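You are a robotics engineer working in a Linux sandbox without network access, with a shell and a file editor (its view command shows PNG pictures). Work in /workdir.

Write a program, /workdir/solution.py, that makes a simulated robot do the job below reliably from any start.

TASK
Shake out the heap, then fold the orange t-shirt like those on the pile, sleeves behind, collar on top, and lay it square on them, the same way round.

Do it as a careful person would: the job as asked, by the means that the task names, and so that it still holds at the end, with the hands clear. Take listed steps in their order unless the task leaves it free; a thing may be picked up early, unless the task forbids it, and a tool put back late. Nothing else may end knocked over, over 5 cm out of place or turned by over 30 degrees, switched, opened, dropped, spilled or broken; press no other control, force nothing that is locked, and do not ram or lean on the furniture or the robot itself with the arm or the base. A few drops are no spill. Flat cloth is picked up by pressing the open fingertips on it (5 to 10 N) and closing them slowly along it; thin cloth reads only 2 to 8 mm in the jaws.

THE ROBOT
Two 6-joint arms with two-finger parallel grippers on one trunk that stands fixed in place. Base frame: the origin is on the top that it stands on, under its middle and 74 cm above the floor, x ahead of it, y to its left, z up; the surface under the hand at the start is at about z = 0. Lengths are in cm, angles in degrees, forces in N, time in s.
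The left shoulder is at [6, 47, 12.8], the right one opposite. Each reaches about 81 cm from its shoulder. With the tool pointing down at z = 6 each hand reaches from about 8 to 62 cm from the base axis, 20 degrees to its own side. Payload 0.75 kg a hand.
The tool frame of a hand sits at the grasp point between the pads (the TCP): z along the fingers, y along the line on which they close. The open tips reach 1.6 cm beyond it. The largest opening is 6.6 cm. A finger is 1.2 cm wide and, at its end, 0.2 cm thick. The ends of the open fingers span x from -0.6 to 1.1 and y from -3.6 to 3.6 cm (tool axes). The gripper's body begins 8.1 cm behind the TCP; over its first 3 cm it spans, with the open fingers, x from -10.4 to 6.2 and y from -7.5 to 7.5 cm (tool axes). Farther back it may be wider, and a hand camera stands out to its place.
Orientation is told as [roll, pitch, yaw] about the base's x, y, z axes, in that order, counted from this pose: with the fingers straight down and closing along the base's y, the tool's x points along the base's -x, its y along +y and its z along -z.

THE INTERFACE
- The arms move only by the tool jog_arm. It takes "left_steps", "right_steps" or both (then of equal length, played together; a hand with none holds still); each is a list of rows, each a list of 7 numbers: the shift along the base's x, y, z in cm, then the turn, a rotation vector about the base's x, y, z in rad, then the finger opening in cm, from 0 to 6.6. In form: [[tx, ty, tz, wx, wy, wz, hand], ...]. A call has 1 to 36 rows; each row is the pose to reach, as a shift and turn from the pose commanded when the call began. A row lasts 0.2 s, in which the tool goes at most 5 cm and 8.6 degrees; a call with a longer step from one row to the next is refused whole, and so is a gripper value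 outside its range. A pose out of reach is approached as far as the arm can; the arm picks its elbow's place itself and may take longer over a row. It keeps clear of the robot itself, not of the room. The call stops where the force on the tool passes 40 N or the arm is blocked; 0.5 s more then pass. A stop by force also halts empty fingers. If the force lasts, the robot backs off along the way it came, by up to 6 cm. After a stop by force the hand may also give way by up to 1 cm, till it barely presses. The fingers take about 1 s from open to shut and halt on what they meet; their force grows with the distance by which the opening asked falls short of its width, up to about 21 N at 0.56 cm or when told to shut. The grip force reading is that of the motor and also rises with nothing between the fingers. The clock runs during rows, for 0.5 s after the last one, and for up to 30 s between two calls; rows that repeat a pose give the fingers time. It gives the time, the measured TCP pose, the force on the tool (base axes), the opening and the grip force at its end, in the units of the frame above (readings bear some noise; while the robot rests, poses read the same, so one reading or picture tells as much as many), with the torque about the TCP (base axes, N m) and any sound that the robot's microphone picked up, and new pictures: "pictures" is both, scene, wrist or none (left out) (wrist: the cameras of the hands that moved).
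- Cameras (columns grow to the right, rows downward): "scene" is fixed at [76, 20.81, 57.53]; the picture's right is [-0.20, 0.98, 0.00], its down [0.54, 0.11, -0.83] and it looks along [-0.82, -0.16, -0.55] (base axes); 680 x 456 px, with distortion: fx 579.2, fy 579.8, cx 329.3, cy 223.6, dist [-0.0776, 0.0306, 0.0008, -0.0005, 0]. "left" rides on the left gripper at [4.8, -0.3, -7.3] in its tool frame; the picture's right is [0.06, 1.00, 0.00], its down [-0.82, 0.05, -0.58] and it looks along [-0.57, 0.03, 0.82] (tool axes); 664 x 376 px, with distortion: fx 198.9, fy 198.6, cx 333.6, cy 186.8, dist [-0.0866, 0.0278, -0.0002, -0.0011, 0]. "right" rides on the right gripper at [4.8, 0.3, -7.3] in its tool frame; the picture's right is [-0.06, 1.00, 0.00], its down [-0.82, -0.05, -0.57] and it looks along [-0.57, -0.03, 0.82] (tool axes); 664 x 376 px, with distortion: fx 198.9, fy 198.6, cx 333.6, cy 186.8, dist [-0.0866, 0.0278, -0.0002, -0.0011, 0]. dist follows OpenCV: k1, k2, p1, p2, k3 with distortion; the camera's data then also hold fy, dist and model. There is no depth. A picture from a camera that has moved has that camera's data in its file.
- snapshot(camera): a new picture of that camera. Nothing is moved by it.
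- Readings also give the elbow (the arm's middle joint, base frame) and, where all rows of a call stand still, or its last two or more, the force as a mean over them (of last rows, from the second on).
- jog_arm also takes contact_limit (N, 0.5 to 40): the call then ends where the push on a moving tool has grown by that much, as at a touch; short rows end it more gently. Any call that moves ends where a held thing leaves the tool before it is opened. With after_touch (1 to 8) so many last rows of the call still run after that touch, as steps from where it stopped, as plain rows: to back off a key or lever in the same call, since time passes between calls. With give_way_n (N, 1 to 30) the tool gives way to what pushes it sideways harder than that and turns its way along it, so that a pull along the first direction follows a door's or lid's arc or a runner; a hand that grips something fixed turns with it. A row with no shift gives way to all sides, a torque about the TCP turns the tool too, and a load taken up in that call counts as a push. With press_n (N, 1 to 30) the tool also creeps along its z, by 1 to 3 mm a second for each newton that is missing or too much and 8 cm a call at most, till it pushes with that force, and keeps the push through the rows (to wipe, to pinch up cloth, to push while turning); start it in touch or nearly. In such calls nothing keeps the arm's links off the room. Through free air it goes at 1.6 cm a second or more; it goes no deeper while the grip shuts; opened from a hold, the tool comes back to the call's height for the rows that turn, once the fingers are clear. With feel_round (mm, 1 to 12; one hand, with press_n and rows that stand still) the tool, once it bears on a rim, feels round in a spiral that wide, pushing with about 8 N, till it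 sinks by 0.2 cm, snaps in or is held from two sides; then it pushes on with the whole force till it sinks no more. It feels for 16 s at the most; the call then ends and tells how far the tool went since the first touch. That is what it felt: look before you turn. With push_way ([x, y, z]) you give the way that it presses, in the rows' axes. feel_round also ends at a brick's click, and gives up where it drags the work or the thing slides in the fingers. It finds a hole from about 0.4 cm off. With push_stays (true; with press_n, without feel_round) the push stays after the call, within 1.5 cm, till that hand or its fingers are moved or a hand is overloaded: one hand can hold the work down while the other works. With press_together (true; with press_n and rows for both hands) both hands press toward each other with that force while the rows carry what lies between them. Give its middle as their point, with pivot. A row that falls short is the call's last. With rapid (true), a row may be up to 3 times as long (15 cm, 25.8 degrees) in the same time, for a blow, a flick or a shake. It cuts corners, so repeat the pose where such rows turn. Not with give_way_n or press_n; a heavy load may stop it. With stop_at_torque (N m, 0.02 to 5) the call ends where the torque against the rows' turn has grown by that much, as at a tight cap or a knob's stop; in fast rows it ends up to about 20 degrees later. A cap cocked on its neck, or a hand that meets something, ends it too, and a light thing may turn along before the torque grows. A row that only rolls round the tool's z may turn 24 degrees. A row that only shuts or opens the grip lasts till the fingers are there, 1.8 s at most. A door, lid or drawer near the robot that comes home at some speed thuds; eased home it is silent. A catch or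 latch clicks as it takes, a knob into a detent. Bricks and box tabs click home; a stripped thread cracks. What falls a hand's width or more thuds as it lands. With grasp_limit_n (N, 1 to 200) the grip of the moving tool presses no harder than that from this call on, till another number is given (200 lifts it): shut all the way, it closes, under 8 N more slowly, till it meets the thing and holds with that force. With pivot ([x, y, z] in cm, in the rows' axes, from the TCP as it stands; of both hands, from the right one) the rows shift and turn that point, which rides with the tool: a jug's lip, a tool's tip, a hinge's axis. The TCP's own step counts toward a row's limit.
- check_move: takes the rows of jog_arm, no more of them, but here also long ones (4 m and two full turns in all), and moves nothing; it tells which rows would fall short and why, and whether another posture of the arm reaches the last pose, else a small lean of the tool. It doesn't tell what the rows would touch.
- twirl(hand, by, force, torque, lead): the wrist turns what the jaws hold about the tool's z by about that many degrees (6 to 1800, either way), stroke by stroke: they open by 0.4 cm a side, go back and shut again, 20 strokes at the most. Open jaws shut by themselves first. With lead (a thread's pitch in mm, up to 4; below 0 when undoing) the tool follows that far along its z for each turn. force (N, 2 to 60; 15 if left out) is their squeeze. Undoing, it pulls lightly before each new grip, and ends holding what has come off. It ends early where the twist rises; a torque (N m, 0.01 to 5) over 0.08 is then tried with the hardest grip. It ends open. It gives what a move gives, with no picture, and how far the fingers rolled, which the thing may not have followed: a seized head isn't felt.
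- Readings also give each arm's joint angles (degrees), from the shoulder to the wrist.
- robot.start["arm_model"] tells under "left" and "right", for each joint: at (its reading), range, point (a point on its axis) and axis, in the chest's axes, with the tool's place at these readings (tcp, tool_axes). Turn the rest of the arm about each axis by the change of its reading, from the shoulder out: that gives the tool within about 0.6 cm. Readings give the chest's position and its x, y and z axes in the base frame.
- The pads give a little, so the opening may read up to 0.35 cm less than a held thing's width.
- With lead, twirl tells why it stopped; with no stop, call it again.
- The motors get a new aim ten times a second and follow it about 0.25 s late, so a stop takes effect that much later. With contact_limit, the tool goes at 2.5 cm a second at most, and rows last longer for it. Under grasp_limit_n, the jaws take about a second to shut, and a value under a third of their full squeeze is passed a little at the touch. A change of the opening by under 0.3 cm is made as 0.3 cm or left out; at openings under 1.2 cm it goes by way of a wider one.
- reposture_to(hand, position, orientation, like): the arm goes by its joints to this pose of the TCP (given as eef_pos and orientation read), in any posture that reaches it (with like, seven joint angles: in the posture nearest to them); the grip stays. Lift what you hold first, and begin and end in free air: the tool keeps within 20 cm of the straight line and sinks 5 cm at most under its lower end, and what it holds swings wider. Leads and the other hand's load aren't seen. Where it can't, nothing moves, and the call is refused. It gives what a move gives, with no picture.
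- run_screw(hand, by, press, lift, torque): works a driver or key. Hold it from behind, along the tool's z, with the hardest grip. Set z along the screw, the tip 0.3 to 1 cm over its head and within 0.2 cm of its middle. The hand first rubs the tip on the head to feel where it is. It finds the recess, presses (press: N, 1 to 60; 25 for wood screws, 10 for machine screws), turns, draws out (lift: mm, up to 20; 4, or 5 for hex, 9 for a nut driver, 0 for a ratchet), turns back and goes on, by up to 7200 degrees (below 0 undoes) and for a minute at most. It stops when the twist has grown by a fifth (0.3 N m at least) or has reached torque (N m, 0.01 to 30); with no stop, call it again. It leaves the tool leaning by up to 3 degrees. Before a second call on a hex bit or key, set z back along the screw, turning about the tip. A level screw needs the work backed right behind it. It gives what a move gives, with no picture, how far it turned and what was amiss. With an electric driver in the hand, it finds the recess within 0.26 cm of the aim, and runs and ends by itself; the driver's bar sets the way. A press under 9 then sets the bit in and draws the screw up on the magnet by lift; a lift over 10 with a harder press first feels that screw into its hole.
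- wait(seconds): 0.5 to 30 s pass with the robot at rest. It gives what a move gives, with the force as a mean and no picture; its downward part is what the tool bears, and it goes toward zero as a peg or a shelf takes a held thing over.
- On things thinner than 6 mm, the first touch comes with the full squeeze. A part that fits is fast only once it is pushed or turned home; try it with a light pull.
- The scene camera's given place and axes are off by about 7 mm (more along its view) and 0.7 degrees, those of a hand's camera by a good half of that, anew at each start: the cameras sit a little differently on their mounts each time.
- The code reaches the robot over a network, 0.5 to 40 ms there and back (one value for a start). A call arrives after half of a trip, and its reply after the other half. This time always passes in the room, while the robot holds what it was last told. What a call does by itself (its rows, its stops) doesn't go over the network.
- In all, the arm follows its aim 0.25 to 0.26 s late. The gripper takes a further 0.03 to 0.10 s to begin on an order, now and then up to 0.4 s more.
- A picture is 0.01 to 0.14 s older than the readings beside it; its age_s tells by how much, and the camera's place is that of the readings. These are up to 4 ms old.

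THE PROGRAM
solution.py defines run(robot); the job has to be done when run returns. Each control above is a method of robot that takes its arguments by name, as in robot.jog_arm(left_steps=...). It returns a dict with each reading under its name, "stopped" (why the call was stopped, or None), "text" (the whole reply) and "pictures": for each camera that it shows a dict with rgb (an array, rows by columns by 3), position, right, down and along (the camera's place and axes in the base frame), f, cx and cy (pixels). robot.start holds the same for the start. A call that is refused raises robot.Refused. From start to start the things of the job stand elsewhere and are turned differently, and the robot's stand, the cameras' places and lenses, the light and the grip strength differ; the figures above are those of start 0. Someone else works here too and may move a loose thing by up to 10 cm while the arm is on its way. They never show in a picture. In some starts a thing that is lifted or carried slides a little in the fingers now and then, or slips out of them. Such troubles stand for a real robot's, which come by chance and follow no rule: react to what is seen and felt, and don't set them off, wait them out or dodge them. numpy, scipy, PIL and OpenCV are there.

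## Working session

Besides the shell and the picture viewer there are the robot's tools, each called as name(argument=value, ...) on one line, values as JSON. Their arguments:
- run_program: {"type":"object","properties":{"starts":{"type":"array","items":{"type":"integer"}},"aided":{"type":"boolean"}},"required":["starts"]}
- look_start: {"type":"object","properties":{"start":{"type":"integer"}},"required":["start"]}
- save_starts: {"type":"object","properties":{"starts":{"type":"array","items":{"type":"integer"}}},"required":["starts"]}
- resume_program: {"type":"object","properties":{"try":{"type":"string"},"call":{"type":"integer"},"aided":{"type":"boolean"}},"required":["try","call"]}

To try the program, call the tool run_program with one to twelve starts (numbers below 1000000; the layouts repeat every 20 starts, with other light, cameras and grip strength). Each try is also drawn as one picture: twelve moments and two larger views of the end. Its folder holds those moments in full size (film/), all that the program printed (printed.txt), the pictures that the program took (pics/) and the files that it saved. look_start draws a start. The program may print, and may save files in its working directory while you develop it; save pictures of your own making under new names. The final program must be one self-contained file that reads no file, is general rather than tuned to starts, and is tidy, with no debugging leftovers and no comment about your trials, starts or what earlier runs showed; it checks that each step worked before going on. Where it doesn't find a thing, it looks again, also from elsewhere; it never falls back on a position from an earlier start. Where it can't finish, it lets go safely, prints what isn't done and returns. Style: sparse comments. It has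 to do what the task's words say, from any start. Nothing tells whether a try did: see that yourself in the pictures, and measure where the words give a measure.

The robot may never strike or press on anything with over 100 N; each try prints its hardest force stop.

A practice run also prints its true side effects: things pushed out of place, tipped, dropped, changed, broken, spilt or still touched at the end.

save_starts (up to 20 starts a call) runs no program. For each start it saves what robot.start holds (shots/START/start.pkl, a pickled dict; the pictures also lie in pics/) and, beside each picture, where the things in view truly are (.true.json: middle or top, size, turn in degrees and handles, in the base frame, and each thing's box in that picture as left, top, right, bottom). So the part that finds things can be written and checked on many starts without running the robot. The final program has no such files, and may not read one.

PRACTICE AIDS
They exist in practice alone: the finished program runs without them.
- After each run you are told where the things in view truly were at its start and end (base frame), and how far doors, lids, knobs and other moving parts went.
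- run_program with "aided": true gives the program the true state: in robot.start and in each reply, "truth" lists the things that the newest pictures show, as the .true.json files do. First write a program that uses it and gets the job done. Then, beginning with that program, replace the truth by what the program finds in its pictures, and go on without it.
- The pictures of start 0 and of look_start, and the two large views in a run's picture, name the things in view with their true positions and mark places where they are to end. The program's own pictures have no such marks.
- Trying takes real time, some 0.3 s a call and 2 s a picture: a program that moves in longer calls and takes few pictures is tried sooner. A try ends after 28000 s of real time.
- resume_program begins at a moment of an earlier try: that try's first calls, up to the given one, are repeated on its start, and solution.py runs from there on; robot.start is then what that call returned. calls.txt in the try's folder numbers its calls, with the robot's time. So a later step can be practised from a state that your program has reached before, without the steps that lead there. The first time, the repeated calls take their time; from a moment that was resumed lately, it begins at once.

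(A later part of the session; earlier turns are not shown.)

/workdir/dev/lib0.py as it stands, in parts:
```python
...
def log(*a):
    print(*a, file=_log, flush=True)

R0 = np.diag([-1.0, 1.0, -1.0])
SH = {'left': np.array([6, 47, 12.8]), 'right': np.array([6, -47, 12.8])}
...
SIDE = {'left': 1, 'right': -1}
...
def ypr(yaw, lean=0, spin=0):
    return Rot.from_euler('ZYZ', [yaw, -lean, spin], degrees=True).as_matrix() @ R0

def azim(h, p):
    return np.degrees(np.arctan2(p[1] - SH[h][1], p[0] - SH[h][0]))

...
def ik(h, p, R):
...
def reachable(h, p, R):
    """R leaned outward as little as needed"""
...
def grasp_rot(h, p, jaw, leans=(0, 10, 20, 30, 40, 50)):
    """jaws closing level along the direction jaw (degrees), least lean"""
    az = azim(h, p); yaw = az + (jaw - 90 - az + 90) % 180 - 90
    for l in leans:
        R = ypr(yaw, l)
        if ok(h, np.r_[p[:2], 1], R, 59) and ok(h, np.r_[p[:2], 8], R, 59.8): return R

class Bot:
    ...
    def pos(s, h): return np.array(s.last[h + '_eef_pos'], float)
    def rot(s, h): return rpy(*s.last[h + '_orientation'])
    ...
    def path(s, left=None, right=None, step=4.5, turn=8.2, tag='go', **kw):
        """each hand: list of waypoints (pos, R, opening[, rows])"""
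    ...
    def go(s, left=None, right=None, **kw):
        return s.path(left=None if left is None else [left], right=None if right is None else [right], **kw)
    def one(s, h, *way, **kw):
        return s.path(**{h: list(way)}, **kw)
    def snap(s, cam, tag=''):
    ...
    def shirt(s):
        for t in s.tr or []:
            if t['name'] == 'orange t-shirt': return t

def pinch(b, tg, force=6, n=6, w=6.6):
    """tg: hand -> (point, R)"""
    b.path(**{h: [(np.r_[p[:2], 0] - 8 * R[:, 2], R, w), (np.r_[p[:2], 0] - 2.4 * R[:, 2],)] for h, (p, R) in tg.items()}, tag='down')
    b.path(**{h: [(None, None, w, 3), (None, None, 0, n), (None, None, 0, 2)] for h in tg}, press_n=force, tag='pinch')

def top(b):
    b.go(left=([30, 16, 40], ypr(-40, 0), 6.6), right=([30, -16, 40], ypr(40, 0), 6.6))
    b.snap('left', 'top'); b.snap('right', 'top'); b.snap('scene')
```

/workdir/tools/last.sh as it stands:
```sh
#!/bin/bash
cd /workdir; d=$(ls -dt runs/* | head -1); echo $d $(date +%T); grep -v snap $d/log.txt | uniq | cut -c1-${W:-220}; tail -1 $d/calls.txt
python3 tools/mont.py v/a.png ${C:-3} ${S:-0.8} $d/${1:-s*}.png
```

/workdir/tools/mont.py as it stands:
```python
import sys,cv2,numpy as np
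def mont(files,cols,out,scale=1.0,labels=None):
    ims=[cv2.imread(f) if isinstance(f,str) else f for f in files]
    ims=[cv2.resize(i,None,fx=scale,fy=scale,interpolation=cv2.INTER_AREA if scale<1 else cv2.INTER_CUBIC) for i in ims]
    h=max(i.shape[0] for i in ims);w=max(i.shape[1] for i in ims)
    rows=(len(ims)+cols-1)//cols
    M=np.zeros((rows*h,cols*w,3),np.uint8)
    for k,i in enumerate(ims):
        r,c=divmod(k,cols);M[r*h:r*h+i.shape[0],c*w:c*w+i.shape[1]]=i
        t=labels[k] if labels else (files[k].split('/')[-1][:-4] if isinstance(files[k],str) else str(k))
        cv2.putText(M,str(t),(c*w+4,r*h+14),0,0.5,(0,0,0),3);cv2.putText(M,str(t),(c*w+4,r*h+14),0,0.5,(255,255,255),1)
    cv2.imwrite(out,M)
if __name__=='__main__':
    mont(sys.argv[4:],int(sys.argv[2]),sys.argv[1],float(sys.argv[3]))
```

View /workdir/v/a.png

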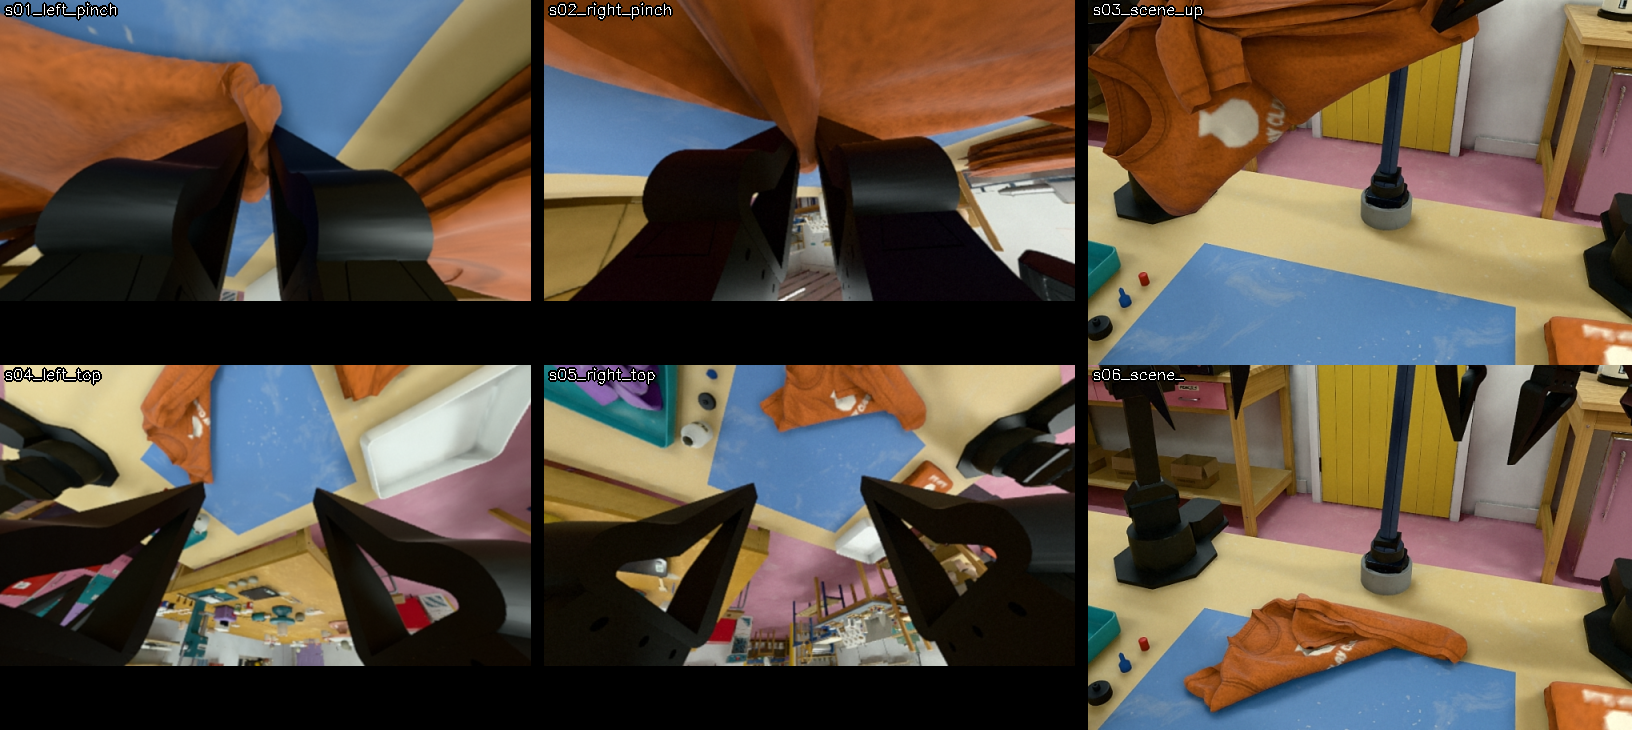

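```bash
cd /workdir; cat >> dev/lib0.py <<'E'

def corners(b):
    b.snap('scene')
    return np.array(b.shirt()['own_corners']), np.array(b.shirt()['centre'])

def take2(b, p1, p2, c, inset=1.5, w=5):
    hl, hr = (p1, p2) if p1[1] > p2[1] else (p2, p1)
    tg = {}
    for h, p in (('left', hl), ('right', hr)):
        d = (c - p)[:2]; d /= np.linalg.norm(d)
        q = p[:2] + inset * d
        R = grasp_rot(h, q, np.degrees(np.arctan2(d[1], d[0])), (0, 10, 20))
        if R is None: R = grasp_rot(h, q, azim(h, q) + 90)
        tg[h] = (np.r_[q, 0], R)
        log(h, q, ik(h, np.r_[q, 2], R))
    pinch(b, tg, w=w)

def sym(b, half, pts, yaw=70, lean=20, y0=0, **kw):
    ways = {h: [([x, y0 + SIDE[h] * half, z], ypr(-yaw * SIDE[h], lean), *r) for x, z, *r in pts] for h in SH}
    return b.path(**ways, **kw)

def release(b, up=14, out=3):
    b.path(**{h: [(None, None, 3.5, 2), (b.pos(h) + [0, SIDE[h] * out, up],)] for h in SH}, tag='release')
E
cat > dev/e5.py <<'E'
def run(robot):
    b = Bot(robot)
    cs, c = corners(b)
    take2(b, cs[2], cs[3], c)
    b.path(**{h: [(b.pos(h) + [0, 0, 10],)] for h in SH})
    sym(b, 20, [(42, 36), (46, 30), (45, 22), (20, 4)])
    release(b)
    b.go(left=([26, 16, 36], ypr(0, 0), 6.6), right=([26, -16, 36], ypr(0, 0), 6.6))
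    b.snap('left', 'top'); b.snap('right', 'top')
    cs, c = corners(b)
    take2(b, cs[0], cs[1], c)
    b.path(**{h: [(b.pos(h) + [0, 0, 8],)] for h in SH})
    sym(b, 12.5, [(36, 48)])
    b.snap('scene', 'up')
    sym(b, 12.5, [(48, 44), (48, 44, None, 3), (46, 34), (17, 4)])
    release(b)
    b.go(left=([26, 16, 36], ypr(0, 0), 6.6), right=([26, -16, 36], ypr(0, 0), 6.6))
    b.snap('left', 'top'); b.snap('right', 'top'); b.snap('scene')
E
cat dev/lib0.py dev/e5.py > solution.py
```

```text
(no output)
```

resume_program(try="004_start6", call=29, aided=true)

```text
start 6: the program ran to its end; ended at 97 s after 21 calls; force stops 0; side effects: none; picture: runs/007_start6/film.png
truly, at the start (base frame, cm): orange t-shirt middle [28.5, 2.0, 3.2], its own corners (two of the hem, then the upper outer ends) [[35.5, 2.2, 0.2], [29.4, 2.1, 0.2], [25.5, 11.6, 0.1], [34.2, -6.1, 0.5]], the middle of its top edge [20.1, 1.8, 0.3], 19% lying open; folded orange t-shirt middle [31.6, 38.4, 3.1], turned -85.0 degrees; trailer nozzle middle [35.0, -33.8, 1.7], turned -90.0 degrees; nozzle cap middle [30.2, -33.8, 1.0], turned -90.0 degrees; folded orange t-shirt middle [31.8, 37.8, 1.0], turned -88.0 degrees; trailer lid middle [40.8, -33.8, 1.3], turned -90.0 degrees; slip trailer bottle middle [48.5, -33.8, 4.2], turned -90.0 degrees
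truly, at the end (base frame, cm): orange t-shirt middle [22.7, -9.3, 1.4], its own corners (two of the hem, then the upper outer ends) [[11.0, -9.0, 1.6], [17.1, 12.5, 1.1], [21.7, -6.2, 2.4], [39.3, -23.2, 0.6]], the middle of its top edge [25.2, -22.4, 0.4], 37% lying open; nozzle cap middle [30.2, -33.8, 1.0], turned -90.0 degrees; folded orange t-shirt middle [31.6, 38.4, 3.1], turned -85.0 degrees; trailer nozzle middle [35.0, -33.8, 1.7], turned -90.0 degrees; folded orange t-shirt middle [31.8, 37.8, 1.0], turned -88.0 degrees; trailer lid middle [40.8, -33.8, 1.3], turned -90.0 degrees; slip trailer bottle middle [48.5, -33.8, 4.2], turned -90.0 degrees
```

```bash
/workdir/tools/last.sh 's0[124567]*'
```

```text
runs/007_start6 10:06:55
   TRUTH {'centre': [37.7, -0.2, 1.3], 'top_z': 4.3, 'own_corners': [[51.2, 3.4, 0.6], [31.8, 21.6, 0.2], [46.6, 11.4, 0.1], [28.1, -22.4, 0.5]], 'lies_open': 0.47, 'neck': [45.0, -12.7, 0.3]}
left [45.68692198 10.20992079] [-42.8  44.3  61.4   0.   74.3  -5.3  54.9]
right [ 28.69536673 -21.02321445] [ 48.9  10.7 119.1   0.   50.2  72.2  35.7]
#2 [down] t=57.3 real=5  l [45.38, 10.29, 2.57] [-0.3, 0.3, -37.6] F[1.2, -1.1, 3.7] w 4.97/0.1 | r [28.38, -21.11, 2.7] [0.3, -0.2, -23.4] F[1.4, 0.3, 2.0] w 4.99/0.1
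#3 [pinch] t=60.0 real=23 stopped in row 7 (left hand): the held thing left the tool; the commanded pose is now the measured one l [45.44, 10.05, 2.11] [-0.8, -0.5, -37.8] F[-4.0, 3.8, 1.0] w 1.43/0.5 | r [28.6, -20.68, 
      > stopped in row 7 (left hand): the held thing left the tool; the commanded pose is now the measured one
#4 [go] t=61.2 real=30  l [45.26, 9.74, 10.79] [-0.9, 0.7, -38.3] F[0.0, -0.7, -3.3] w 0.73/10.1 | r [28.53, -20.67, 11.18] [0.5, -0.2, -23.6] F[1.7, 1.4, -4.0] w 0.42/31.9
#5 [go] t=66.3 real=62  l [20.25, 19.69, 6.4] [-0.7, -22.7, -69.6] F[3.4, -12.1, -1.9] w 0.7/9.1 | r [19.82, -19.42, 5.11] [2.1, -20.5, 69.9] F[1.8, 11.5, -1.1] w 0.39/30.9
#6 [release] t=69.5 real=79  l [20.24, 23.39, 19.45] [-0.7, -21.2, -69.4] F[0.6, -1.1, -3.4] w 3.51/0.1 | r [20.04, -22.84, 18.26] [2.2, -19.3, 70.1] F[0.8, 0.7, -2.8] w 3.48/0.0
#7 [go] t=71.9 real=81  l [26.42, 15.6, 36.39] [1.3, -1.3, -0.4] F[-4.8, 5.8, -7.1] w 6.6/0.0 | r [26.25, -15.66, 36.56] [-1.3, -1.0, 0.5] F[-3.5, -4.6, -5.9] w 6.55/0.0
   TRUTH {'centre': [22.3, 8.5, 1.4], 'top_z': 5.4, 'own_corners': [[27.1, 17.7, 2.8], [35.6, 25.3, 1.5], [21.1, 19.5, 2.1], [22.0, -7.9, 2.8]], 'lies_open': 0.38, 'neck': [29.9, 1.4, 0.2]}
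left [34.66894558 24.12393126] [-38.6  14.  114.1   0.   51.9  -0.2  37.8]
right [26.40615099 16.37012273] [72.2 52.4 51.2 -0.  46.4  0.  57. ]
#11 [down] t=75.0 real=92  l [34.28, 24.46, 2.88] [-0.6, 0.1, -38.0] F[1.0, -0.8, 1.6] w 4.99/0.0 | r [25.99, 14.54, 2.25] [0.6, -29.6, 71.6] F[-2.1, -7.9, 5.9] w 4.97/0.0
#12 [pinch] t=83.6 real=149  l [34.07, 24.11, 1.82] [-1.1, -0.2, -38.4] F[-3.8, 1.7, 7.1] w 0.34/33.1 | r [25.73, 15.42, 2.19] [1.0, -30.7, 71.6] F[-2.6, -7.0, 8.2] w 0.83/22.7
#13 [go] t=84.5 real=157  l [33.88, 24.42, 8.37] [-1.2, 1.7, -38.4] F[-0.6, -0.6, -3.4] w 0.34/33.1 | r [25.73, 14.97, 6.64] [0.8, -27.3, 71.8] F[1.3, 2.5, -2.9] w 0.81/21.4
#14 [go] t=86.8 real=177  l [35.52, 14.67, 38.66] [-1.9, -15.8, -61.8] F[-5.7, 2.0, -8.2] w 0.34/33.3 | r [32.24, -2.32, 36.76] [0.5, -25.2, 71.2] F[-1.7, 1.7, -1.0] w 0.78/22.0
      > right hand out of reach, approached as far as the arm can: row 9 (row 9: the arm is stretched; short by 4.4 cm and 2.0 degrees)
   TRUTH {'centre': [31.8, -1.6, 28.2], 'top_z': 40.2, 'own_corners': [[32.8, 1.6, 38.2], [35.9, 13.4, 37.7], [30.6, 4.1, 32.9], [37.6, -11.6, 10.6]], 'lies_open': 0.17, 'neck': [38.2, -4.2, 27.7]}
#16 [go] t=91.7 real=214  l [17.18, 13.25, 5.17] [0.3, -20.9, -69.6] F[0.3, -3.7, 2.0] w 0.34/32.5 | r [17.13, -13.11, 4.6] [0.1, -20.1, 69.2] F[-0.1, 3.0, 2.3] w 0.52/32.9
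#17 [release] t=94.2 real=227  l [17.26, 16.61, 17.86] [0.6, -19.1, -69.6] F[-0.3, -0.8, -3.0] w 3.54/0.1 | r [17.18, -16.37, 17.32] [-0.3, -18.7, 69.6] F[-0.6, 1.3, -3.2] w 3.51/0.2
#18 [go] t=96.5 real=232  l [26.05, 15.44, 36.32] [0.7, -1.4, -0.2] F[-3.3, 5.4, -6.2] w 6.58/0.1 | r [26.17, -15.62, 36.76] [-0.6, -1.3, 0.3] F[-3.8, -4.1, -5.3] w 6.58/0.1
   TRUTH {'centre': [22.7, -9.3, 1.4], 'top_z': 5.6, 'own_corners': [[11.0, -9.0, 1.6], [17.1, 12.5, 1.1], [21.7, -6.2, 2.4], [39.3, -23.2, 0.6]], 'lies_open': 0.37, 'neck': [25.2, -22.4, 0.4]}
50 96.7 s snapshot
```

View /workdir/v/a.png

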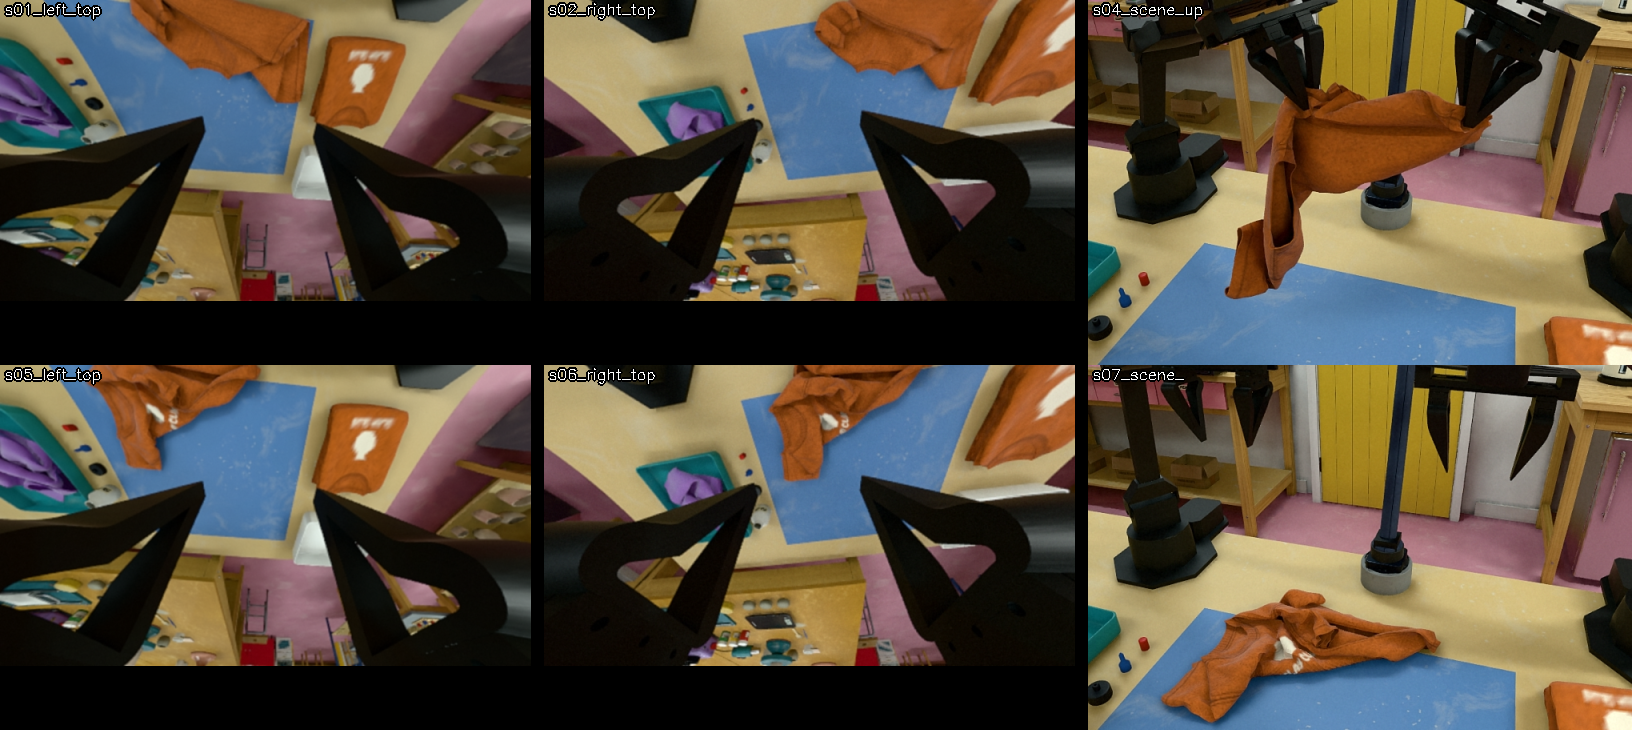

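```bash
cd /workdir; cat > dev/vis.py <<'E'
import numpy as np, cv2
from scipy.spatial.transform import Rotation as Rot
from scipy.optimize import least_squares

class View:
    def __init__(s, pic, fixed=False):
        s.rgb = np.ascontiguousarray(pic['rgb'])
        s.p0 = np.array(pic['position'], float)
        s.R0 = Rot.from_matrix(np.array([pic['right'], pic['down'], pic['along']], float).T).as_matrix()
        s.p, s.R = s.p0.copy(), s.R0.copy()
        s.K = np.array([[pic['f'], 0, pic['cx']], [0, pic.get('fy', pic['f']), pic['cy']], [0, 0, 1.0]])
        s.dist = np.array(pic.get('dist', [0] * 5), float)
        s.spread = np.r_[[np.radians(0.5)] * 3, [0.5] * 3] if fixed else np.r_[[np.radians(2.5)] * 3, [0.5] * 3]
        c = cv2.GaussianBlur(s.rgb.astype(np.float32), (0, 0), 0.7) + 2
        r, g, b = c[..., 0], c[..., 1], c[..., 2]
        s.dark = c.max(2) < 45
        s.blue = (b > 1.25 * r) & (g > 1.1 * r) & (b > 0.95 * g) & ~s.dark
        s.orange = (g < 0.64 * r) & (g > 0.25 * r) & (b < 0.45 * r) & (b < 0.85 * g) & (r > 40)
        s.top = (g > 0.74 * r) & (g < 1.08 * r) & (b < 0.8 * g) & (b > 0.3 * g) & (r > 70)
        s.rim = s.mat_rim(b / (r + b))

    def mat_rim(s, tone):
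        n, lab, st, _ = cv2.connectedComponentsWithStats(s.blue.astype(np.uint8))
        mat = np.isin(lab, [i for i in range(1, n) if st[i, 4] > 400])
        k = np.ones((3, 3), np.uint8)
        if mat.sum() < 400 or s.top.sum() < 100: return np.zeros((0, 3))
        near = cv2.dilate(mat.astype(np.uint8), k, iterations=5) > 0
        if (near & s.top).sum() < 50: return np.zeros((0, 3))
        level = (np.median(tone[mat]) + np.median(tone[near & s.top])) / 2
        m = ((tone > level) & near).astype(np.uint8)
        edge = (m > cv2.erode(m, k))
        edge &= cv2.dilate(cv2.erode(mat.astype(np.uint8), k), k, iterations=3) > 0
        edge &= cv2.dilate(cv2.erode(s.top.astype(np.uint8), k), k, iterations=3) > 0
        edge &= cv2.dilate((s.orange | s.dark).astype(np.uint8), k, iterations=3) == 0
        v, u = np.nonzero(edge)
        if len(u) < 20: return np.zeros((0, 3))
        i = np.linspace(0, len(u) - 1, min(len(u), 300)).astype(int); u, v = u[i], v[i]
        gv, gu = np.gradient(tone); gu, gv = gu[v, u], gv[v, u]
        t = np.clip((level - tone[v, u]) / (gu ** 2 + gv ** 2 + 1e-6), -40, 40)
        return s.local(np.c_[u + np.clip(t * gu, -1.5, 1.5), v + np.clip(t * gv, -1.5, 1.5)])

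    def local(s, uv):
        xy = cv2.undistortPointsIter(np.array(uv, float).reshape(-1, 1, 2), s.K, s.dist, None, None, (3, 30, 1e-6)).reshape(-1, 2)
        d = np.c_[xy, np.ones(len(xy))]
        return d / np.linalg.norm(d, axis=1)[:, None]

    def ground(s, uv, z=0.0):
        d = s.local(uv) @ s.R.T
        return s.p + d * ((z - s.p[2]) / d[:, 2])[:, None]

    def project(s, P):
        q = (np.asarray(P, float) - s.p) @ s.R
        zc = np.maximum(q[..., 2], 1e-3); x, y = q[..., 0] / zc, q[..., 1] / zc
        r2 = np.minimum(x * x + y * y, 25); k1, k2, p1, p2, k3 = s.dist
        f = 1 + r2 * (k1 + r2 * (k2 + r2 * k3))
        u = s.K[0, 0] * (x * f + 2 * p1 * x * y + p2 * (r2 + 2 * x * x)) + s.K[0, 2]
        v = s.K[1, 1] * (y * f + p1 * (r2 + 2 * y * y) + 2 * p2 * x * y) + s.K[1, 2]
        return np.clip(u, -1e4, 1e4).astype(np.float32), np.clip(v, -1e4, 1e4).astype(np.float32)

    def shift(s, e):
        s.R = Rot.from_rotvec(e[:3]).as_matrix() @ s.R0; s.p = s.p0 + e[3:]

def mat_corners(m):
    c, sn = np.cos(m[4]), np.sin(m[4])
    q = np.array([[-1, -1], [1, -1], [1, 1], [-1, 1]]) * m[2:4] / 2
    return np.c_[q @ np.array([[c, sn], [-sn, c]]) + m[:2], np.zeros(4)]

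def rim_error(v, m):
    """angle from each rim ray to the nearest side of the mat"""
    C = mat_corners(m) - v.p
    n = np.cross(C, np.roll(C, -1, 0)); n /= np.linalg.norm(n, axis=1)[:, None]
    e = v.rim @ v.R.T @ n.T
    return e.max(1) if np.sum(n @ (np.r_[m[:2], 0] - v.p)) < 0 else e.min(1)

def fit_mat(views):
    views = [v for v in views if len(v.rim)]
    P = []
    for v in views:
        d = v.rim @ v.R.T; d = d[d[:, 2] < -0.25]
        P.append(v.p - d * (v.p[2] / d[:, 2])[:, None])
    P = np.concatenate(P)[:, :2]
    lo, hi = np.percentile(P, 4, 0), np.percentile(P, 96, 0)
    x = np.r_[(lo + hi) / 2, hi - lo, 0, np.zeros(6 * len(views))]
    for scale in (0.04, 0.01, 0.003):
        def f(x):
            res = []
            for i, v in enumerate(views):
                e = x[5 + 6 * i:11 + 6 * i]; v.shift(e)
                r = rim_error(v, x[:5]) / scale
                res += [np.sign(r) * np.sqrt(np.log1p(r * r)) * 0.5, e / v.spread]
            return np.concatenate(res)
        x = least_squares(f, x, x_scale=np.r_[1, 1, 1, 1, .02, np.tile([.02] * 3 + [1] * 3, len(views))], max_nfev=25).x
    f(x)
    return x[:5], x[5:].reshape(-1, 6)

def align(v, m):
    if len(v.rim) < 20: return np.zeros(6)
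    e = np.zeros(6)
    for scale in (0.04, 0.01, 0.003):
        def f(e):
            v.shift(e); r = rim_error(v, m) / scale
            return np.r_[np.sign(r) * np.sqrt(np.log1p(r * r)) * 0.5, e / v.spread]
        e = least_squares(f, e, x_scale=v.spread, max_nfev=25).x
    f(e)
    return e

def ortho(v, z=0.5, res=0.15, box=(0, 70, -45, 55)):
    """picture of the top: rows run along -x, columns along -y"""
    X, Y = np.meshgrid(np.arange(box[1], box[0], -res), np.arange(box[3], box[2], -res), indexing='ij')
    u, w = v.project(np.dstack([X, Y, np.full_like(X, z)]))
    return cv2.remap(v.rgb, u, w, cv2.INTER_CUBIC)
E
cat > tools/cal1.py <<'E'
import sys,glob,pickle,time,json
sys.path[:0]=['dev','tools']
from vis import *
from mont import mont
np.set_printoptions(precision=2,suppress=True,linewidth=200)
fs=['runs/004_start6/s00_left_top.pkl','runs/004_start6/s01_right_top.pkl','runs/004_start6/s02_scene_.pkl','runs/004_start6/s03_left_pinch.pkl','runs/004_start6/s04_right_pinch.pkl']+sorted(glob.glob('runs/00[67]_start6/*top.pkl'))+sorted(glob.glob('runs/003_start6/*hang.pkl'))
vs=[View(pickle.load(open(f,'rb')),'scene' in f) for f in fs]
t=time.time();m,E=fit_mat(vs);print(m,np.degrees(m[4]),time.time()-t)
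for f,v,e in zip(fs,vs,E):
    print(f,len(v.rim),'rot(cam axes)',np.degrees(v.R0.T@e[:3]),'pos',e[3:], 'rms px',np.median(abs(rim_error(v,m)))*v.K[0,0])
mont([ortho(v)[...,::-1] for v in vs[:6]],3,'v/a.png',0.9)
E
python3 tools/cal1.py
```

```text
[ 42.85 -20.77  47.07  91.85   0.04] 2.219610896976002 9.528079748153687
runs/004_start6/s00_left_top.pkl 300 rot(cam axes) [ 0.79 -2.37  2.47] pos [0.42 0.01 0.  ] rms px 11.008887914450991
runs/004_start6/s01_right_top.pkl 300 rot(cam axes) [ 2.93 -4.94 10.51] pos [-0.17  0.06  0.49] rms px 3.3881039244177127
runs/004_start6/s02_scene_.pkl 300 rot(cam axes) [-0.13 -0.74 -1.27] pos [-0.05 -0.28  0.  ] rms px 1.3257633591965745
runs/004_start6/s03_left_pinch.pkl 300 rot(cam axes) [ 0.13  1.57 -4.06] pos [-0.02 -0.55 -0.21] rms px 0.07232503701138482
runs/004_start6/s04_right_pinch.pkl 300 rot(cam axes) [-0.93 -0.39  3.1 ] pos [ 0.07  0.89 -0.28] rms px 0.053871748220338925
runs/006_start6/s04_left_top.pkl 300 rot(cam axes) [-0.93  1.72 -3.45] pos [ 0.3  -0.55 -0.59] rms px 0.16717493136545405
runs/006_start6/s05_right_top.pkl 300 rot(cam axes) [-0.37  0.37 -1.54] pos [0.31 0.32 0.23] rms px 2.06933342866122
runs/007_start6/s01_left_top.pkl 300 rot(cam axes) [-0.63 -0.26  0.59] pos [-0.48  0.11  0.36] rms px 9.484465503979287
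runs/007_start6/s02_right_top.pkl 300 rot(cam axes) [ 2.02 -4.11 10.85] pos [-0.79  0.3   1.55] rms px 6.3080996488118775
runs/007_start6/s05_left_top.pkl 300 rot(cam axes) [-0.36  1.65 -3.51] pos [ 0.13 -0.99 -0.71] rms px 5.953847074367387
runs/007_start6/s06_right_top.pkl 300 rot(cam axes) [ 1.47 -4.93 10.78] pos [-0.77  0.08  0.25] rms px 5.174063642899069
runs/003_start6/s00_right_hang.pkl 242 rot(cam axes) [-0.69 -1.49  5.72] pos [0.83 0.37 0.15] rms px 0.09400131412366798
runs/003_start6/s04_left_hang.pkl 300 rot(cam axes) [-4.2   2.61 -5.61] pos [ 0.23  0.23 -0.11] rms px 1.316523387471117
```

View /workdir/v/a.png

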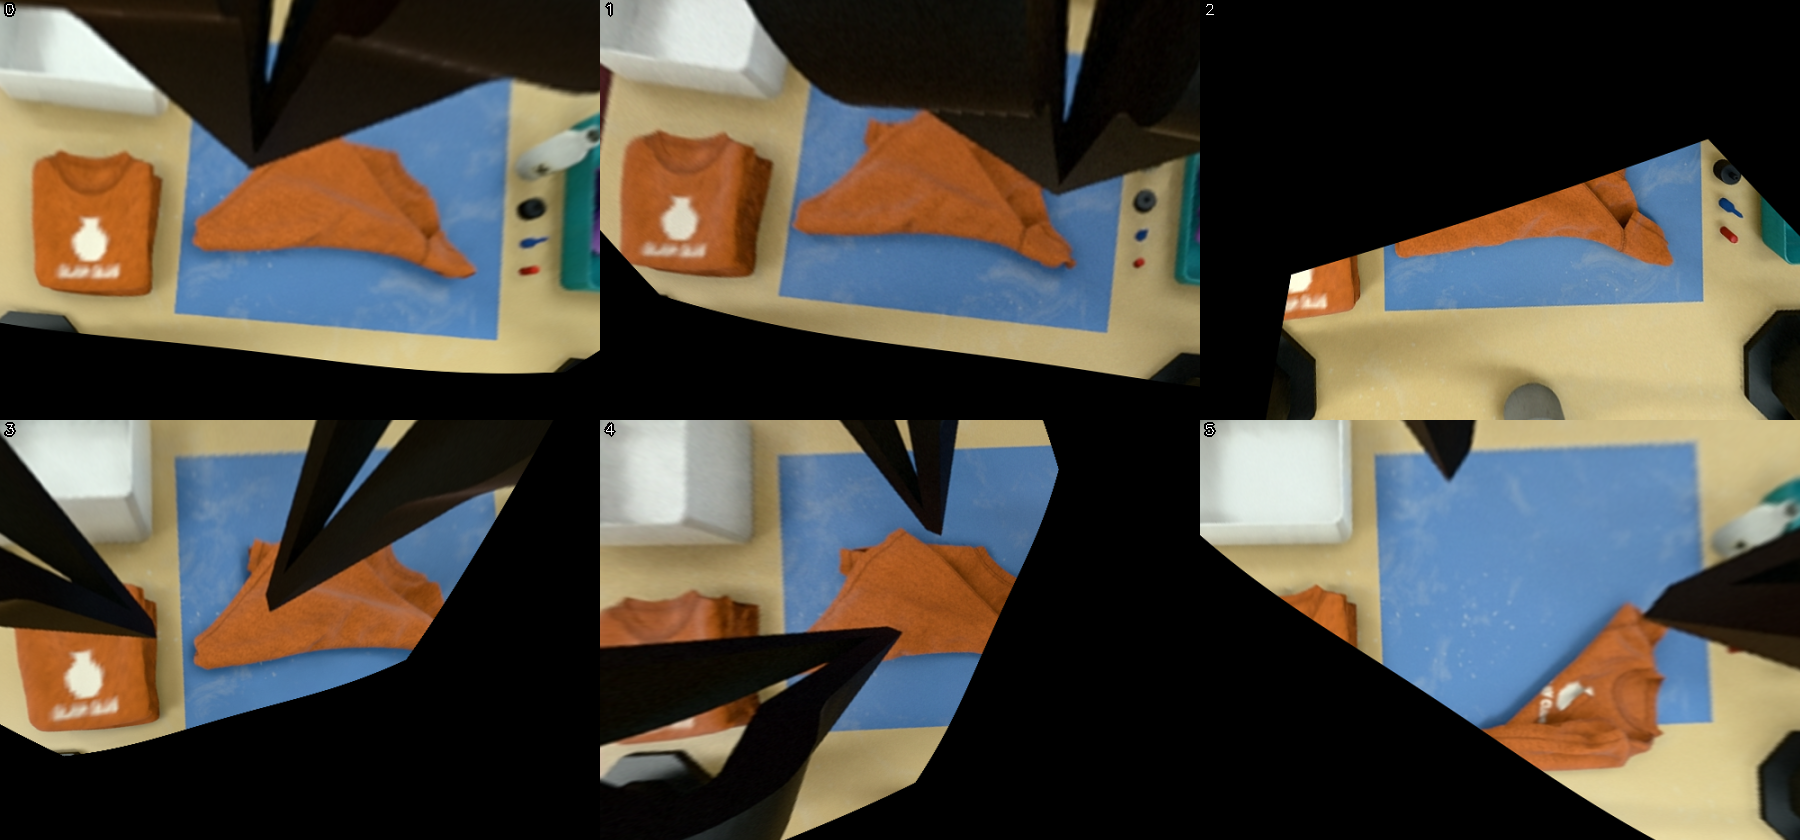

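```bash
cd /workdir; cat > tools/col.py <<'E'
import sys,glob,pickle,json
sys.path[:0]=['dev','tools']
from vis import *
np.set_printoptions(precision=2,suppress=True,linewidth=200)
out={}
for i in range(20):
    d=pickle.load(open(f'shots/{i}/start.pkl','rb'))
    for c in ('scene','left','right'):
        rgb=cv2.GaussianBlur(d['pictures'][c]['rgb'],(0,0),.8)
        hsv=cv2.cvtColor(rgb,cv2.COLOR_RGB2HSV_FULL).astype(float);hsv[...,0]*=360/256
        v=View(d['pictures'][c])
        for n,m in (('blue',v.blue&(hsv[...,0]>198)),('teal',v.blue&(hsv[...,0]<198)),('orange',v.orange),('top',v.top&(hsv[...,1]<150))):
            m=cv2.erode(m.astype(np.uint8),np.ones((5,5)))>0
            if m.sum()>300: out.setdefault(n,[]).append(np.percentile(hsv[m],[2,50,98],axis=0).T.ravel())
for n,a in out.items():
    a=np.array(a);print(n,'H S V x (2,50,98)\n min',a.min(0),'\n med',np.median(a,0),'\n max',a.max(0))
E
python3 tools/col.py
```

```text
blue H S V x (2,50,98)
 min [203.91 206.72 208.12  67.    97.   109.    46.   116.   126.  ] 
 med [209.53 210.94 212.34  91.64 125.   144.   123.   166.5  180.5 ] 
 max [212.34 213.75 222.19 118.   140.   170.   182.   241.   255.  ]
orange H S V x (2,50,98)
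 min [  9.84  21.09  25.31 148.1  187.   228.    48.   100.   135.  ] 
 med [ 21.09  25.31  26.72 169.   211.   245.    77.   161.   185.  ] 
 max [ 23.91  35.16  35.16 193.   232.   252.   124.   212.   252.  ]
top H S V x (2,50,98)
 min [ 29.53  37.97  39.38  56.    70.   109.    96.   141.   161.  ] 
 med [ 37.97  43.59  45.    83.5   99.5  137.   125.5  188.5  211.5 ] 
 max [ 45.    53.44  60.47 102.   124.   147.   158.   235.   255.  ]
teal H S V x (2,50,98)
 min [175.78 178.59 180.    54.   162.   214.    46.    64.    87.  ] 
 med [177.19 182.81 186.33 160.   224.   245.    70.    93.5  123.5 ] 
 max [180.   185.62 191.25 217.   240.   252.    99.   163.   194.  ]
```

```bash
cd /workdir; python3 - <<'E'
s=open('dev/vis.py').read()
a=s.index("        c = cv2.GaussianBlur(s.rgb");b=s.index("    def mat_rim")
s=s[:a]+'''        c = cv2.GaussianBlur(s.rgb.astype(np.float32), (0, 0), 0.7)
        hue, sat, val = cv2.split(cv2.cvtColor(c, cv2.COLOR_RGB2HSV))
        s.dark = (val < 40) | ((val < 75) & (sat < 0.35))
        s.blue = (hue > 198) & (hue < 232) & (sat > 0.22) & ~s.dark
        s.orange = (hue > 10) & (hue < 31.5) & (sat > 0.52) & ~s.dark
        s.top = (hue > 33) & (hue < 62) & (sat > 0.2) & (sat < 0.62) & (val > 70)
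        s.rim = s.mat_rim((c[..., 2] + 2) / (c[..., 0] + c[..., 2] + 4))

'''+s[b:]
a=s.index("def fit_mat");b=s.index("def ortho")
s=s[:a]+'''def adjust(views, m, free=True):
    """fits the cameras' errors, and if free the mat, to the mat's rim in the pictures"""
    n = len(views); x = np.r_[m, np.zeros(6 * n)]
    prior = np.r_[np.full(5, 1e-2 if free else 1e10), np.concatenate([v.spread for v in views]) ** -2.0]
    x0 = x.copy()
    def error(v, y):
        v.shift(y[5:]); return rim_error(v, y[:5])
    for scale in [0.06] * 4 + [0.02] * 4 + [0.006] * 3 + [0.002] * 3:
        H = np.diag(prior); g = prior * (x - x0)
        for i, v in enumerate(views):
            if not len(v.rim): continue
            k = np.r_[0:5, 5 + 6 * i:11 + 6 * i]; r = error(v, x[k])
            J = np.array([error(v, x[k] + d) - r for d in np.eye(11) * 1e-5]).T * 1e5
            w = 0.2 / min(scale, 0.006) ** 2 / (1 + (r / scale) ** 2) ** 2
            H[np.ix_(k, k)] += J.T @ (J * w[:, None]); g[k] += J.T @ (w * r)
        x -= np.linalg.solve(H, g)
    for i, v in enumerate(views): v.shift(x[5 + 6 * i:11 + 6 * i])
    return x[:5], x[5:].reshape(-1, 6)

def fit_mat(views):
    P = []
    for v in views:
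        d = v.rim @ v.R.T; d = d[d[:, 2] < -0.4]
        P.append(v.p - d * (v.p[2] / d[:, 2])[:, None])
    P = np.concatenate(P)[:, :2]
    lo, hi = np.percentile(P, 4, 0), np.percentile(P, 96, 0)
    return adjust(views, np.r_[(lo + hi) / 2, hi - lo, 0])

def align(v, m):
    return adjust([v], m, False)[1][0]

'''+s[b:]
open('dev/vis.py','w').write(s)
E
python3 tools/cal1.py
```

```text
[42.17 -2.51 47.91 54.94  0.  ] 0.2292321190535348 0.2098710536956787
runs/004_start6/s00_left_top.pkl 300 rot(cam axes) [-1.12  0.09 -2.  ] pos [-0.22 -0.27 -0.27] rms px 0.06225448815187706
runs/004_start6/s01_right_top.pkl 300 rot(cam axes) [ 0.57 -1.17  4.93] pos [0.2  0.04 0.08] rms px 0.051093393819539625
runs/004_start6/s02_scene_.pkl 300 rot(cam axes) [-0.04 -0.54 -0.21] pos [0.72 0.12 0.88] rms px 0.14183724658760596
runs/004_start6/s03_left_pinch.pkl 300 rot(cam axes) [-0.43  0.26 -2.36] pos [-0.05 -0.2  -0.04] rms px 0.07362317430711139
runs/004_start6/s04_right_pinch.pkl 300 rot(cam axes) [-0.88 -1.62  4.77] pos [-0.16  0.39  0.17] rms px 0.06734981405645317
runs/006_start6/s04_left_top.pkl 300 rot(cam axes) [-1.72  0.74 -1.42] pos [-0.08 -0.23 -0.57] rms px 0.07518339078660424
runs/006_start6/s05_right_top.pkl 300 rot(cam axes) [-0.3  -1.33  4.77] pos [-0.09  0.12  0.25] rms px 0.08734721671000273
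runs/007_start6/s01_left_top.pkl 300 rot(cam axes) [-0.91 -0.06 -2.07] pos [-0.1  -0.09 -0.33] rms px 0.060915311589232836
runs/007_start6/s02_right_top.pkl 300 rot(cam axes) [ 0.29 -1.14  4.69] pos [-0.04  0.22  0.09] rms px 0.06942302407571165
runs/007_start6/s05_left_top.pkl 300 rot(cam axes) [-1.04 -0.03 -2.08] pos [-0.2  -0.17 -0.47] rms px 0.06529981024658804
runs/007_start6/s06_right_top.pkl 300 rot(cam axes) [ 0.64 -1.42  4.72] pos [0.19 0.35 0.18] rms px 0.07071386430678517
runs/003_start6/s00_right_hang.pkl 300 rot(cam axes) [-0.85 -3.07  5.63] pos [-0.29  0.11  0.42] rms px 0.07289760452013916
runs/003_start6/s04_left_hang.pkl 300 rot(cam axes) [-2.15  0.82 -1.29] pos [ 0.13 -0.39 -0.04] rms px 0.05426311420895322
```

```bash
cd /workdir
cat > dev/eyes.py <<'E'
RES = 0.2
BOX = (-2.0, 72.0, -44.0, 62.0)
GX, GY = np.meshgrid(np.arange(BOX[1], BOX[0], -RES), np.arange(BOX[3], BOX[2], -RES), indexing='ij')

def to_xy(uv):
    uv = np.asarray(uv, float)
    return np.stack([BOX[1] - uv[..., 1] * RES, BOX[3] - uv[..., 0] * RES], -1)

def to_uv(xy):
    xy = np.asarray(xy, float)
    return np.stack([(BOX[3] - xy[..., 1]) / RES, (BOX[1] - xy[..., 0]) / RES], -1)

def disc(cm):
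    n = 2 * int(round(cm / RES)) + 1
    return cv2.getStructuringElement(cv2.MORPH_ELLIPSE, (n, n))

def unit(deg):
    return np.array([np.cos(np.radians(deg)), np.sin(np.radians(deg))])

def heading(d):
    return np.degrees(np.arctan2(d[1], d[0]))

def rectangle(centre, angle, length, width):
    a, b = unit(angle) * length / 2, unit(angle + 90) * width / 2
    return np.array([centre - a - b, centre + a - b, centre + a + b, centre - a + b])

def clear_part(v, pile=None):
    """pixels that neither the fingers nor the pile cover"""
    grey = (v.dark | ((v.sat < 0.4) & (v.val < 125) & ~v.blue & ~v.top)).astype(np.uint8)
    grey = cv2.morphologyEx(grey, cv2.MORPH_OPEN, np.ones((3, 3), np.uint8))
    _, lab, st, _ = cv2.connectedComponentsWithStats(grey)
    hid = (st[:, 4] > 1500)[lab] & (grey > 0)
    hid = cv2.dilate(hid.astype(np.uint8), np.ones((9, 9), np.uint8))
    return hid == 0

def warp(v, img, z):
    u, w = v.project(np.dstack([GX, GY, np.full_like(GX, z)]))
    return cv2.remap(img.astype(np.float32), u, w, cv2.INTER_LINEAR)

def shadow_of(v, outline, height, z):
    """cells of the plane z that a block on the top hides from this view"""
    top = v.p[:2] + (outline - v.p[:2]) * (v.p[2] - z) / (v.p[2] - height)
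    m = np.zeros(GX.shape, np.uint8)
    cv2.fillConvexPoly(m, cv2.convexHull(np.round(to_uv(np.r_[outline, top])).astype(np.int32)), 1)
    return m > 0

def plan_view(views, z, pile=None):
    """colour, cloth share and print share of each cell of the plane z, from the steepest views"""
    total = np.zeros(GX.shape, np.float32); acc = np.zeros(GX.shape + (5,), np.float32)
    for v in views:
        layers = warp(v, np.dstack([v.rgb, v.orange, v.white, clear_part(v)]), z)
        seen = layers[..., 5] > 0.99
        if pile is not None:
            seen &= ~shadow_of(v, rectangle(pile['centre'], pile['angle'], pile['length'] + 2.5, pile['width'] + 3), pile['height'], z)
        h = v.p[2] - z
        steep = h * h / (h * h + (GX - v.p[0]) ** 2 + (GY - v.p[1]) ** 2)
        w = np.minimum(cv2.distanceTransform(seen.astype(np.uint8), cv2.DIST_L2, 3) / 10, 1) * steep ** 6 / h ** 2 * 1e3
        total += w; acc += layers[..., :5] * w[..., None]
    acc /= np.maximum(total, 1e-12)[..., None]
    return acc[..., :3], acc[..., 3], acc[..., 4], total > 1e-9

def blobs(orange, white, least=60):
    """filled outlines of the orange things"""
    m = cv2.morphologyEx((orange > 0.5).astype(np.uint8), cv2.MORPH_OPEN, disc(0.3))
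    m |= (orange + white > 0.5) & (cv2.morphologyEx(m, cv2.MORPH_CLOSE, disc(4)) > 0)
    m = cv2.morphologyEx(m, cv2.MORPH_CLOSE, disc(0.3))
    found = []
    for c in cv2.findContours(m, cv2.RETR_EXTERNAL, cv2.CHAIN_APPROX_NONE)[0]:
        if cv2.contourArea(c) * RES ** 2 > least:
            f = np.zeros(GX.shape, np.uint8); cv2.drawContours(f, [c], -1, 1, -1)
            found.append(f > 0)
    return sorted(found, key=lambda f: -f.sum())

def outline(mask):
    c = max(cv2.findContours(mask.astype(np.uint8), cv2.RETR_EXTERNAL, cv2.CHAIN_APPROX_NONE)[0], key=len)
    return to_xy(c[:, 0])

def middle(mask):
    return np.array([GX[mask].mean(), GY[mask].mean()])
E
python3 - <<'E'
s=open('/workdir/dev/vis.py').read()
s=s.replace("        s.rim = s.mat_rim","        s.white = (sat < 0.3) & (val > 130) & ((hue < 100) | (sat < 0.12))\n        s.sat, s.val = sat, val\n        s.rim = s.mat_rim")
open('/workdir/dev/vis.py','w').write(s)
E
cat > dev/e6.py <<'E'
def look(b, left=None, right=None, tag=''):
    res = b.go(left=left, right=right, pictures='wrist', tag='look')
    vs = []
    for h, p in res['pictures'].items():
        p = dict(p); p['cam'] = h; p['truth'] = res.get('truth')
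        pickle.dump(p, open('p%03d_%s_%s.pkl' % (b.calls, h, tag), 'wb'))
        vs.append(View(p))
    b.tr = res.get('truth') or b.tr
    return vs

def survey(b, tag, first=False):
    yc = 0 if first else b.mat[1]
    vs = []
    for x, z in ((20, 34), (41, 30)):
        vs += look(b, ([x, yc + 14, z], ypr(0), 6.6), ([x, yc - 14, z], ypr(0), 6.6), tag)
    t = b.shirt()
    if first:
        for x in (38, 24): vs += look(b, left=([x, 34, 30], ypr(0), 6.6), tag=tag)
        b.mat, E = fit_mat(vs); log('mat', b.mat)
        pl = max([t for t in b.r.start['truth'] + b.tr if 'folded' in t['name']], key=lambda t: t['centre'][2])
        b.pile = dict(centre=np.array(pl['centre'][:2]), angle=pl['yaw'] + 90, length=22.9, width=18.9, height=4.2)
    else:
        for v in vs: align(v, b.mat)
    rgb, o, w, seen = plan_view(vs, 0.6, b.pile)
    m = blobs(o, w)[0]
    im = np.clip(rgb, 0, 255).astype(np.uint8)[..., ::-1].copy()
    cv2.imwrite('o%03d_%s.png' % (b.calls, tag), im)
    pickle.dump(dict(mask=m, white=w, truth=t, mat=b.mat, pile=b.pile), open('o%03d_%s.pkl' % (b.calls, tag), 'wb'))
    log('SURVEY', tag, 'area', m.sum() * RES ** 2, {k: v for k, v in t.items() if k in ('own_corners', 'lies_open', 'neck', 'top_z')})
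    return m, t

def shut(b, hands, w, force=6):
    for i in range(3):
        res = b.path(**{h: ([(None, None, w, 2)] if i == 0 else []) + [(None, None, 0, 5 if i == 0 else 2), (None, None, 0, 1)] for h in hands}, press_n=force, tag='pinch')
        if not res['stopped']: break

def pinch(b, tg, w=5):
    b.path(**{h: [(np.r_[p[:2], 0] - 11 * R[:, 2], R, w), (np.r_[p[:2], 0] - 2.2 * R[:, 2],)] for h, (p, R) in tg.items()}, tag='down')
    shut(b, tg, w)

def tip_grasp(h, m, tip, across):
    near = m & (np.hypot(GX - tip[0], GY - tip[1]) < 5)
    d = middle(near) - tip; d /= np.linalg.norm(d)
    q = tip + d * (2.0 if across else 1.3)
    for dev in (0, 20, -20, 40, -40, 60, -60, 90):
        R = grasp_rot(h, q, heading(d) + 90 * across + dev, (0, 10, 20))
        if R is not None: return np.r_[q, 0], R
    return np.r_[q, 0], grasp_rot(h, q, azim(h, q) + 90)

def drag(b, a, e, length):
    h = 'left'
    p = b.pos(h)
    R = lambda q, l: out(h, q, l)
    top = np.array([34, a[1] + 2, 52.])
    b.one(h, (p + [0, 0, 10],), (top, R(top, 60)), tag='lift')
    way = [(top + [0, 0, -10],), (top + [0, 0, -10],), (top,), (top,)] * 2
    b.one(h, *way, step=14, rapid=True, tag='shake')
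    A = np.r_[a, length + 2]; Bq = np.r_[a, length - 6]; E = np.r_[e, 4]
    b.one(h, (A, R(A, 60)), (Bq, None, None, 3), (E, R(E, 25)), (None, None, 4, 2), (E + [0, 0, 14],), tag='lay')

def run(robot):
    b = Bot(robot)
    across = int(robot.start['left_eef_pos'][0] * 100) % 2
    log('across', across)
    m, t = survey(b, 'start', True)
    c = middle(m); yc = b.mat[1]
    g = np.r_[c, 4.5]; R = reachable('left', g, out('left', g))
    b.path(left=[(g + [0, 0, 14], R, 5), (g,), (None, None, 0, 3)], right=[([22, -32, 30], ypr(20))], tag='heap')
    a, e = np.array([52, yc + 12]), np.array([20, yc - 14]); d = (a - e) / np.linalg.norm(a - e)
    drag(b, a - 6 * d, e, 36)
    for k in range(3):
        m, t = survey(b, 'band%d' % k)
        o = outline(m); cs = np.array(t['own_corners'])[:, :2]
        held = np.linalg.norm(cs - e, axis=1).argmin()
        if k and held >= 2: break
        tip = o[(o @ d).argmax()]
        b.go(right=([22, -32, 30], ypr(20)))
        pinch(b, {'left': tip_grasp('left', m, tip, across)})
        drag(b, a, e, 47)
    snapto = lambda p: o[np.linalg.norm(o - p, axis=1).argmin()]
    pinch(b, {'left': tip_grasp('left', m, snapto(cs[5 - held]), across), 'right': tip_grasp('right', m, snapto(cs[held]), across)})
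    b.path(**{h: [(b.pos(h) + [0, 0, 10],)] for h in SH})
    sym(b, 19.5, [(40, 40)], y0=yc)
    sym(b, 19.5, [(40, 30), (40, 30), (40, 40), (40, 40)] * 2, y0=yc, step=14, rapid=True)
    sym(b, 19.5, [(48, 32), (47, 24, None, 3), (20, 4)], y0=yc)
    release(b)
    m, t = survey(b, 'sleeves')
    o = outline(m); cs = np.array(t['own_corners'])[:, :2]
    hl, hr = (cs[0], cs[1]) if cs[0, 1] > cs[1, 1] else (cs[1], cs[0])
    pinch(b, {'left': tip_grasp('left', m, snapto(hl), across), 'right': tip_grasp('right', m, snapto(hr), across)})
    b.path(**{h: [(b.pos(h) + [0, 0, 8],)] for h in SH})
    sym(b, 12.5, [(38, 46)], y0=yc, lean=40)
    sym(b, 12.5, [(38, 36), (38, 36), (38, 46), (38, 46)] * 2, y0=yc, step=14, rapid=True, lean=40)
    b.snap('scene', 'up')
    sym(b, 12.5, [(49, 42), (49, 42, None, 3), (48, 33), (17, 4)], y0=yc)
    release(b)
    m, t = survey(b, 'flat')
E
cat dev/lib0.py dev/vis.py dev/eyes.py dev/e6.py > solution.py; python3 -c "import solution"; rm -f log.txt
```

```text
(no output)
```

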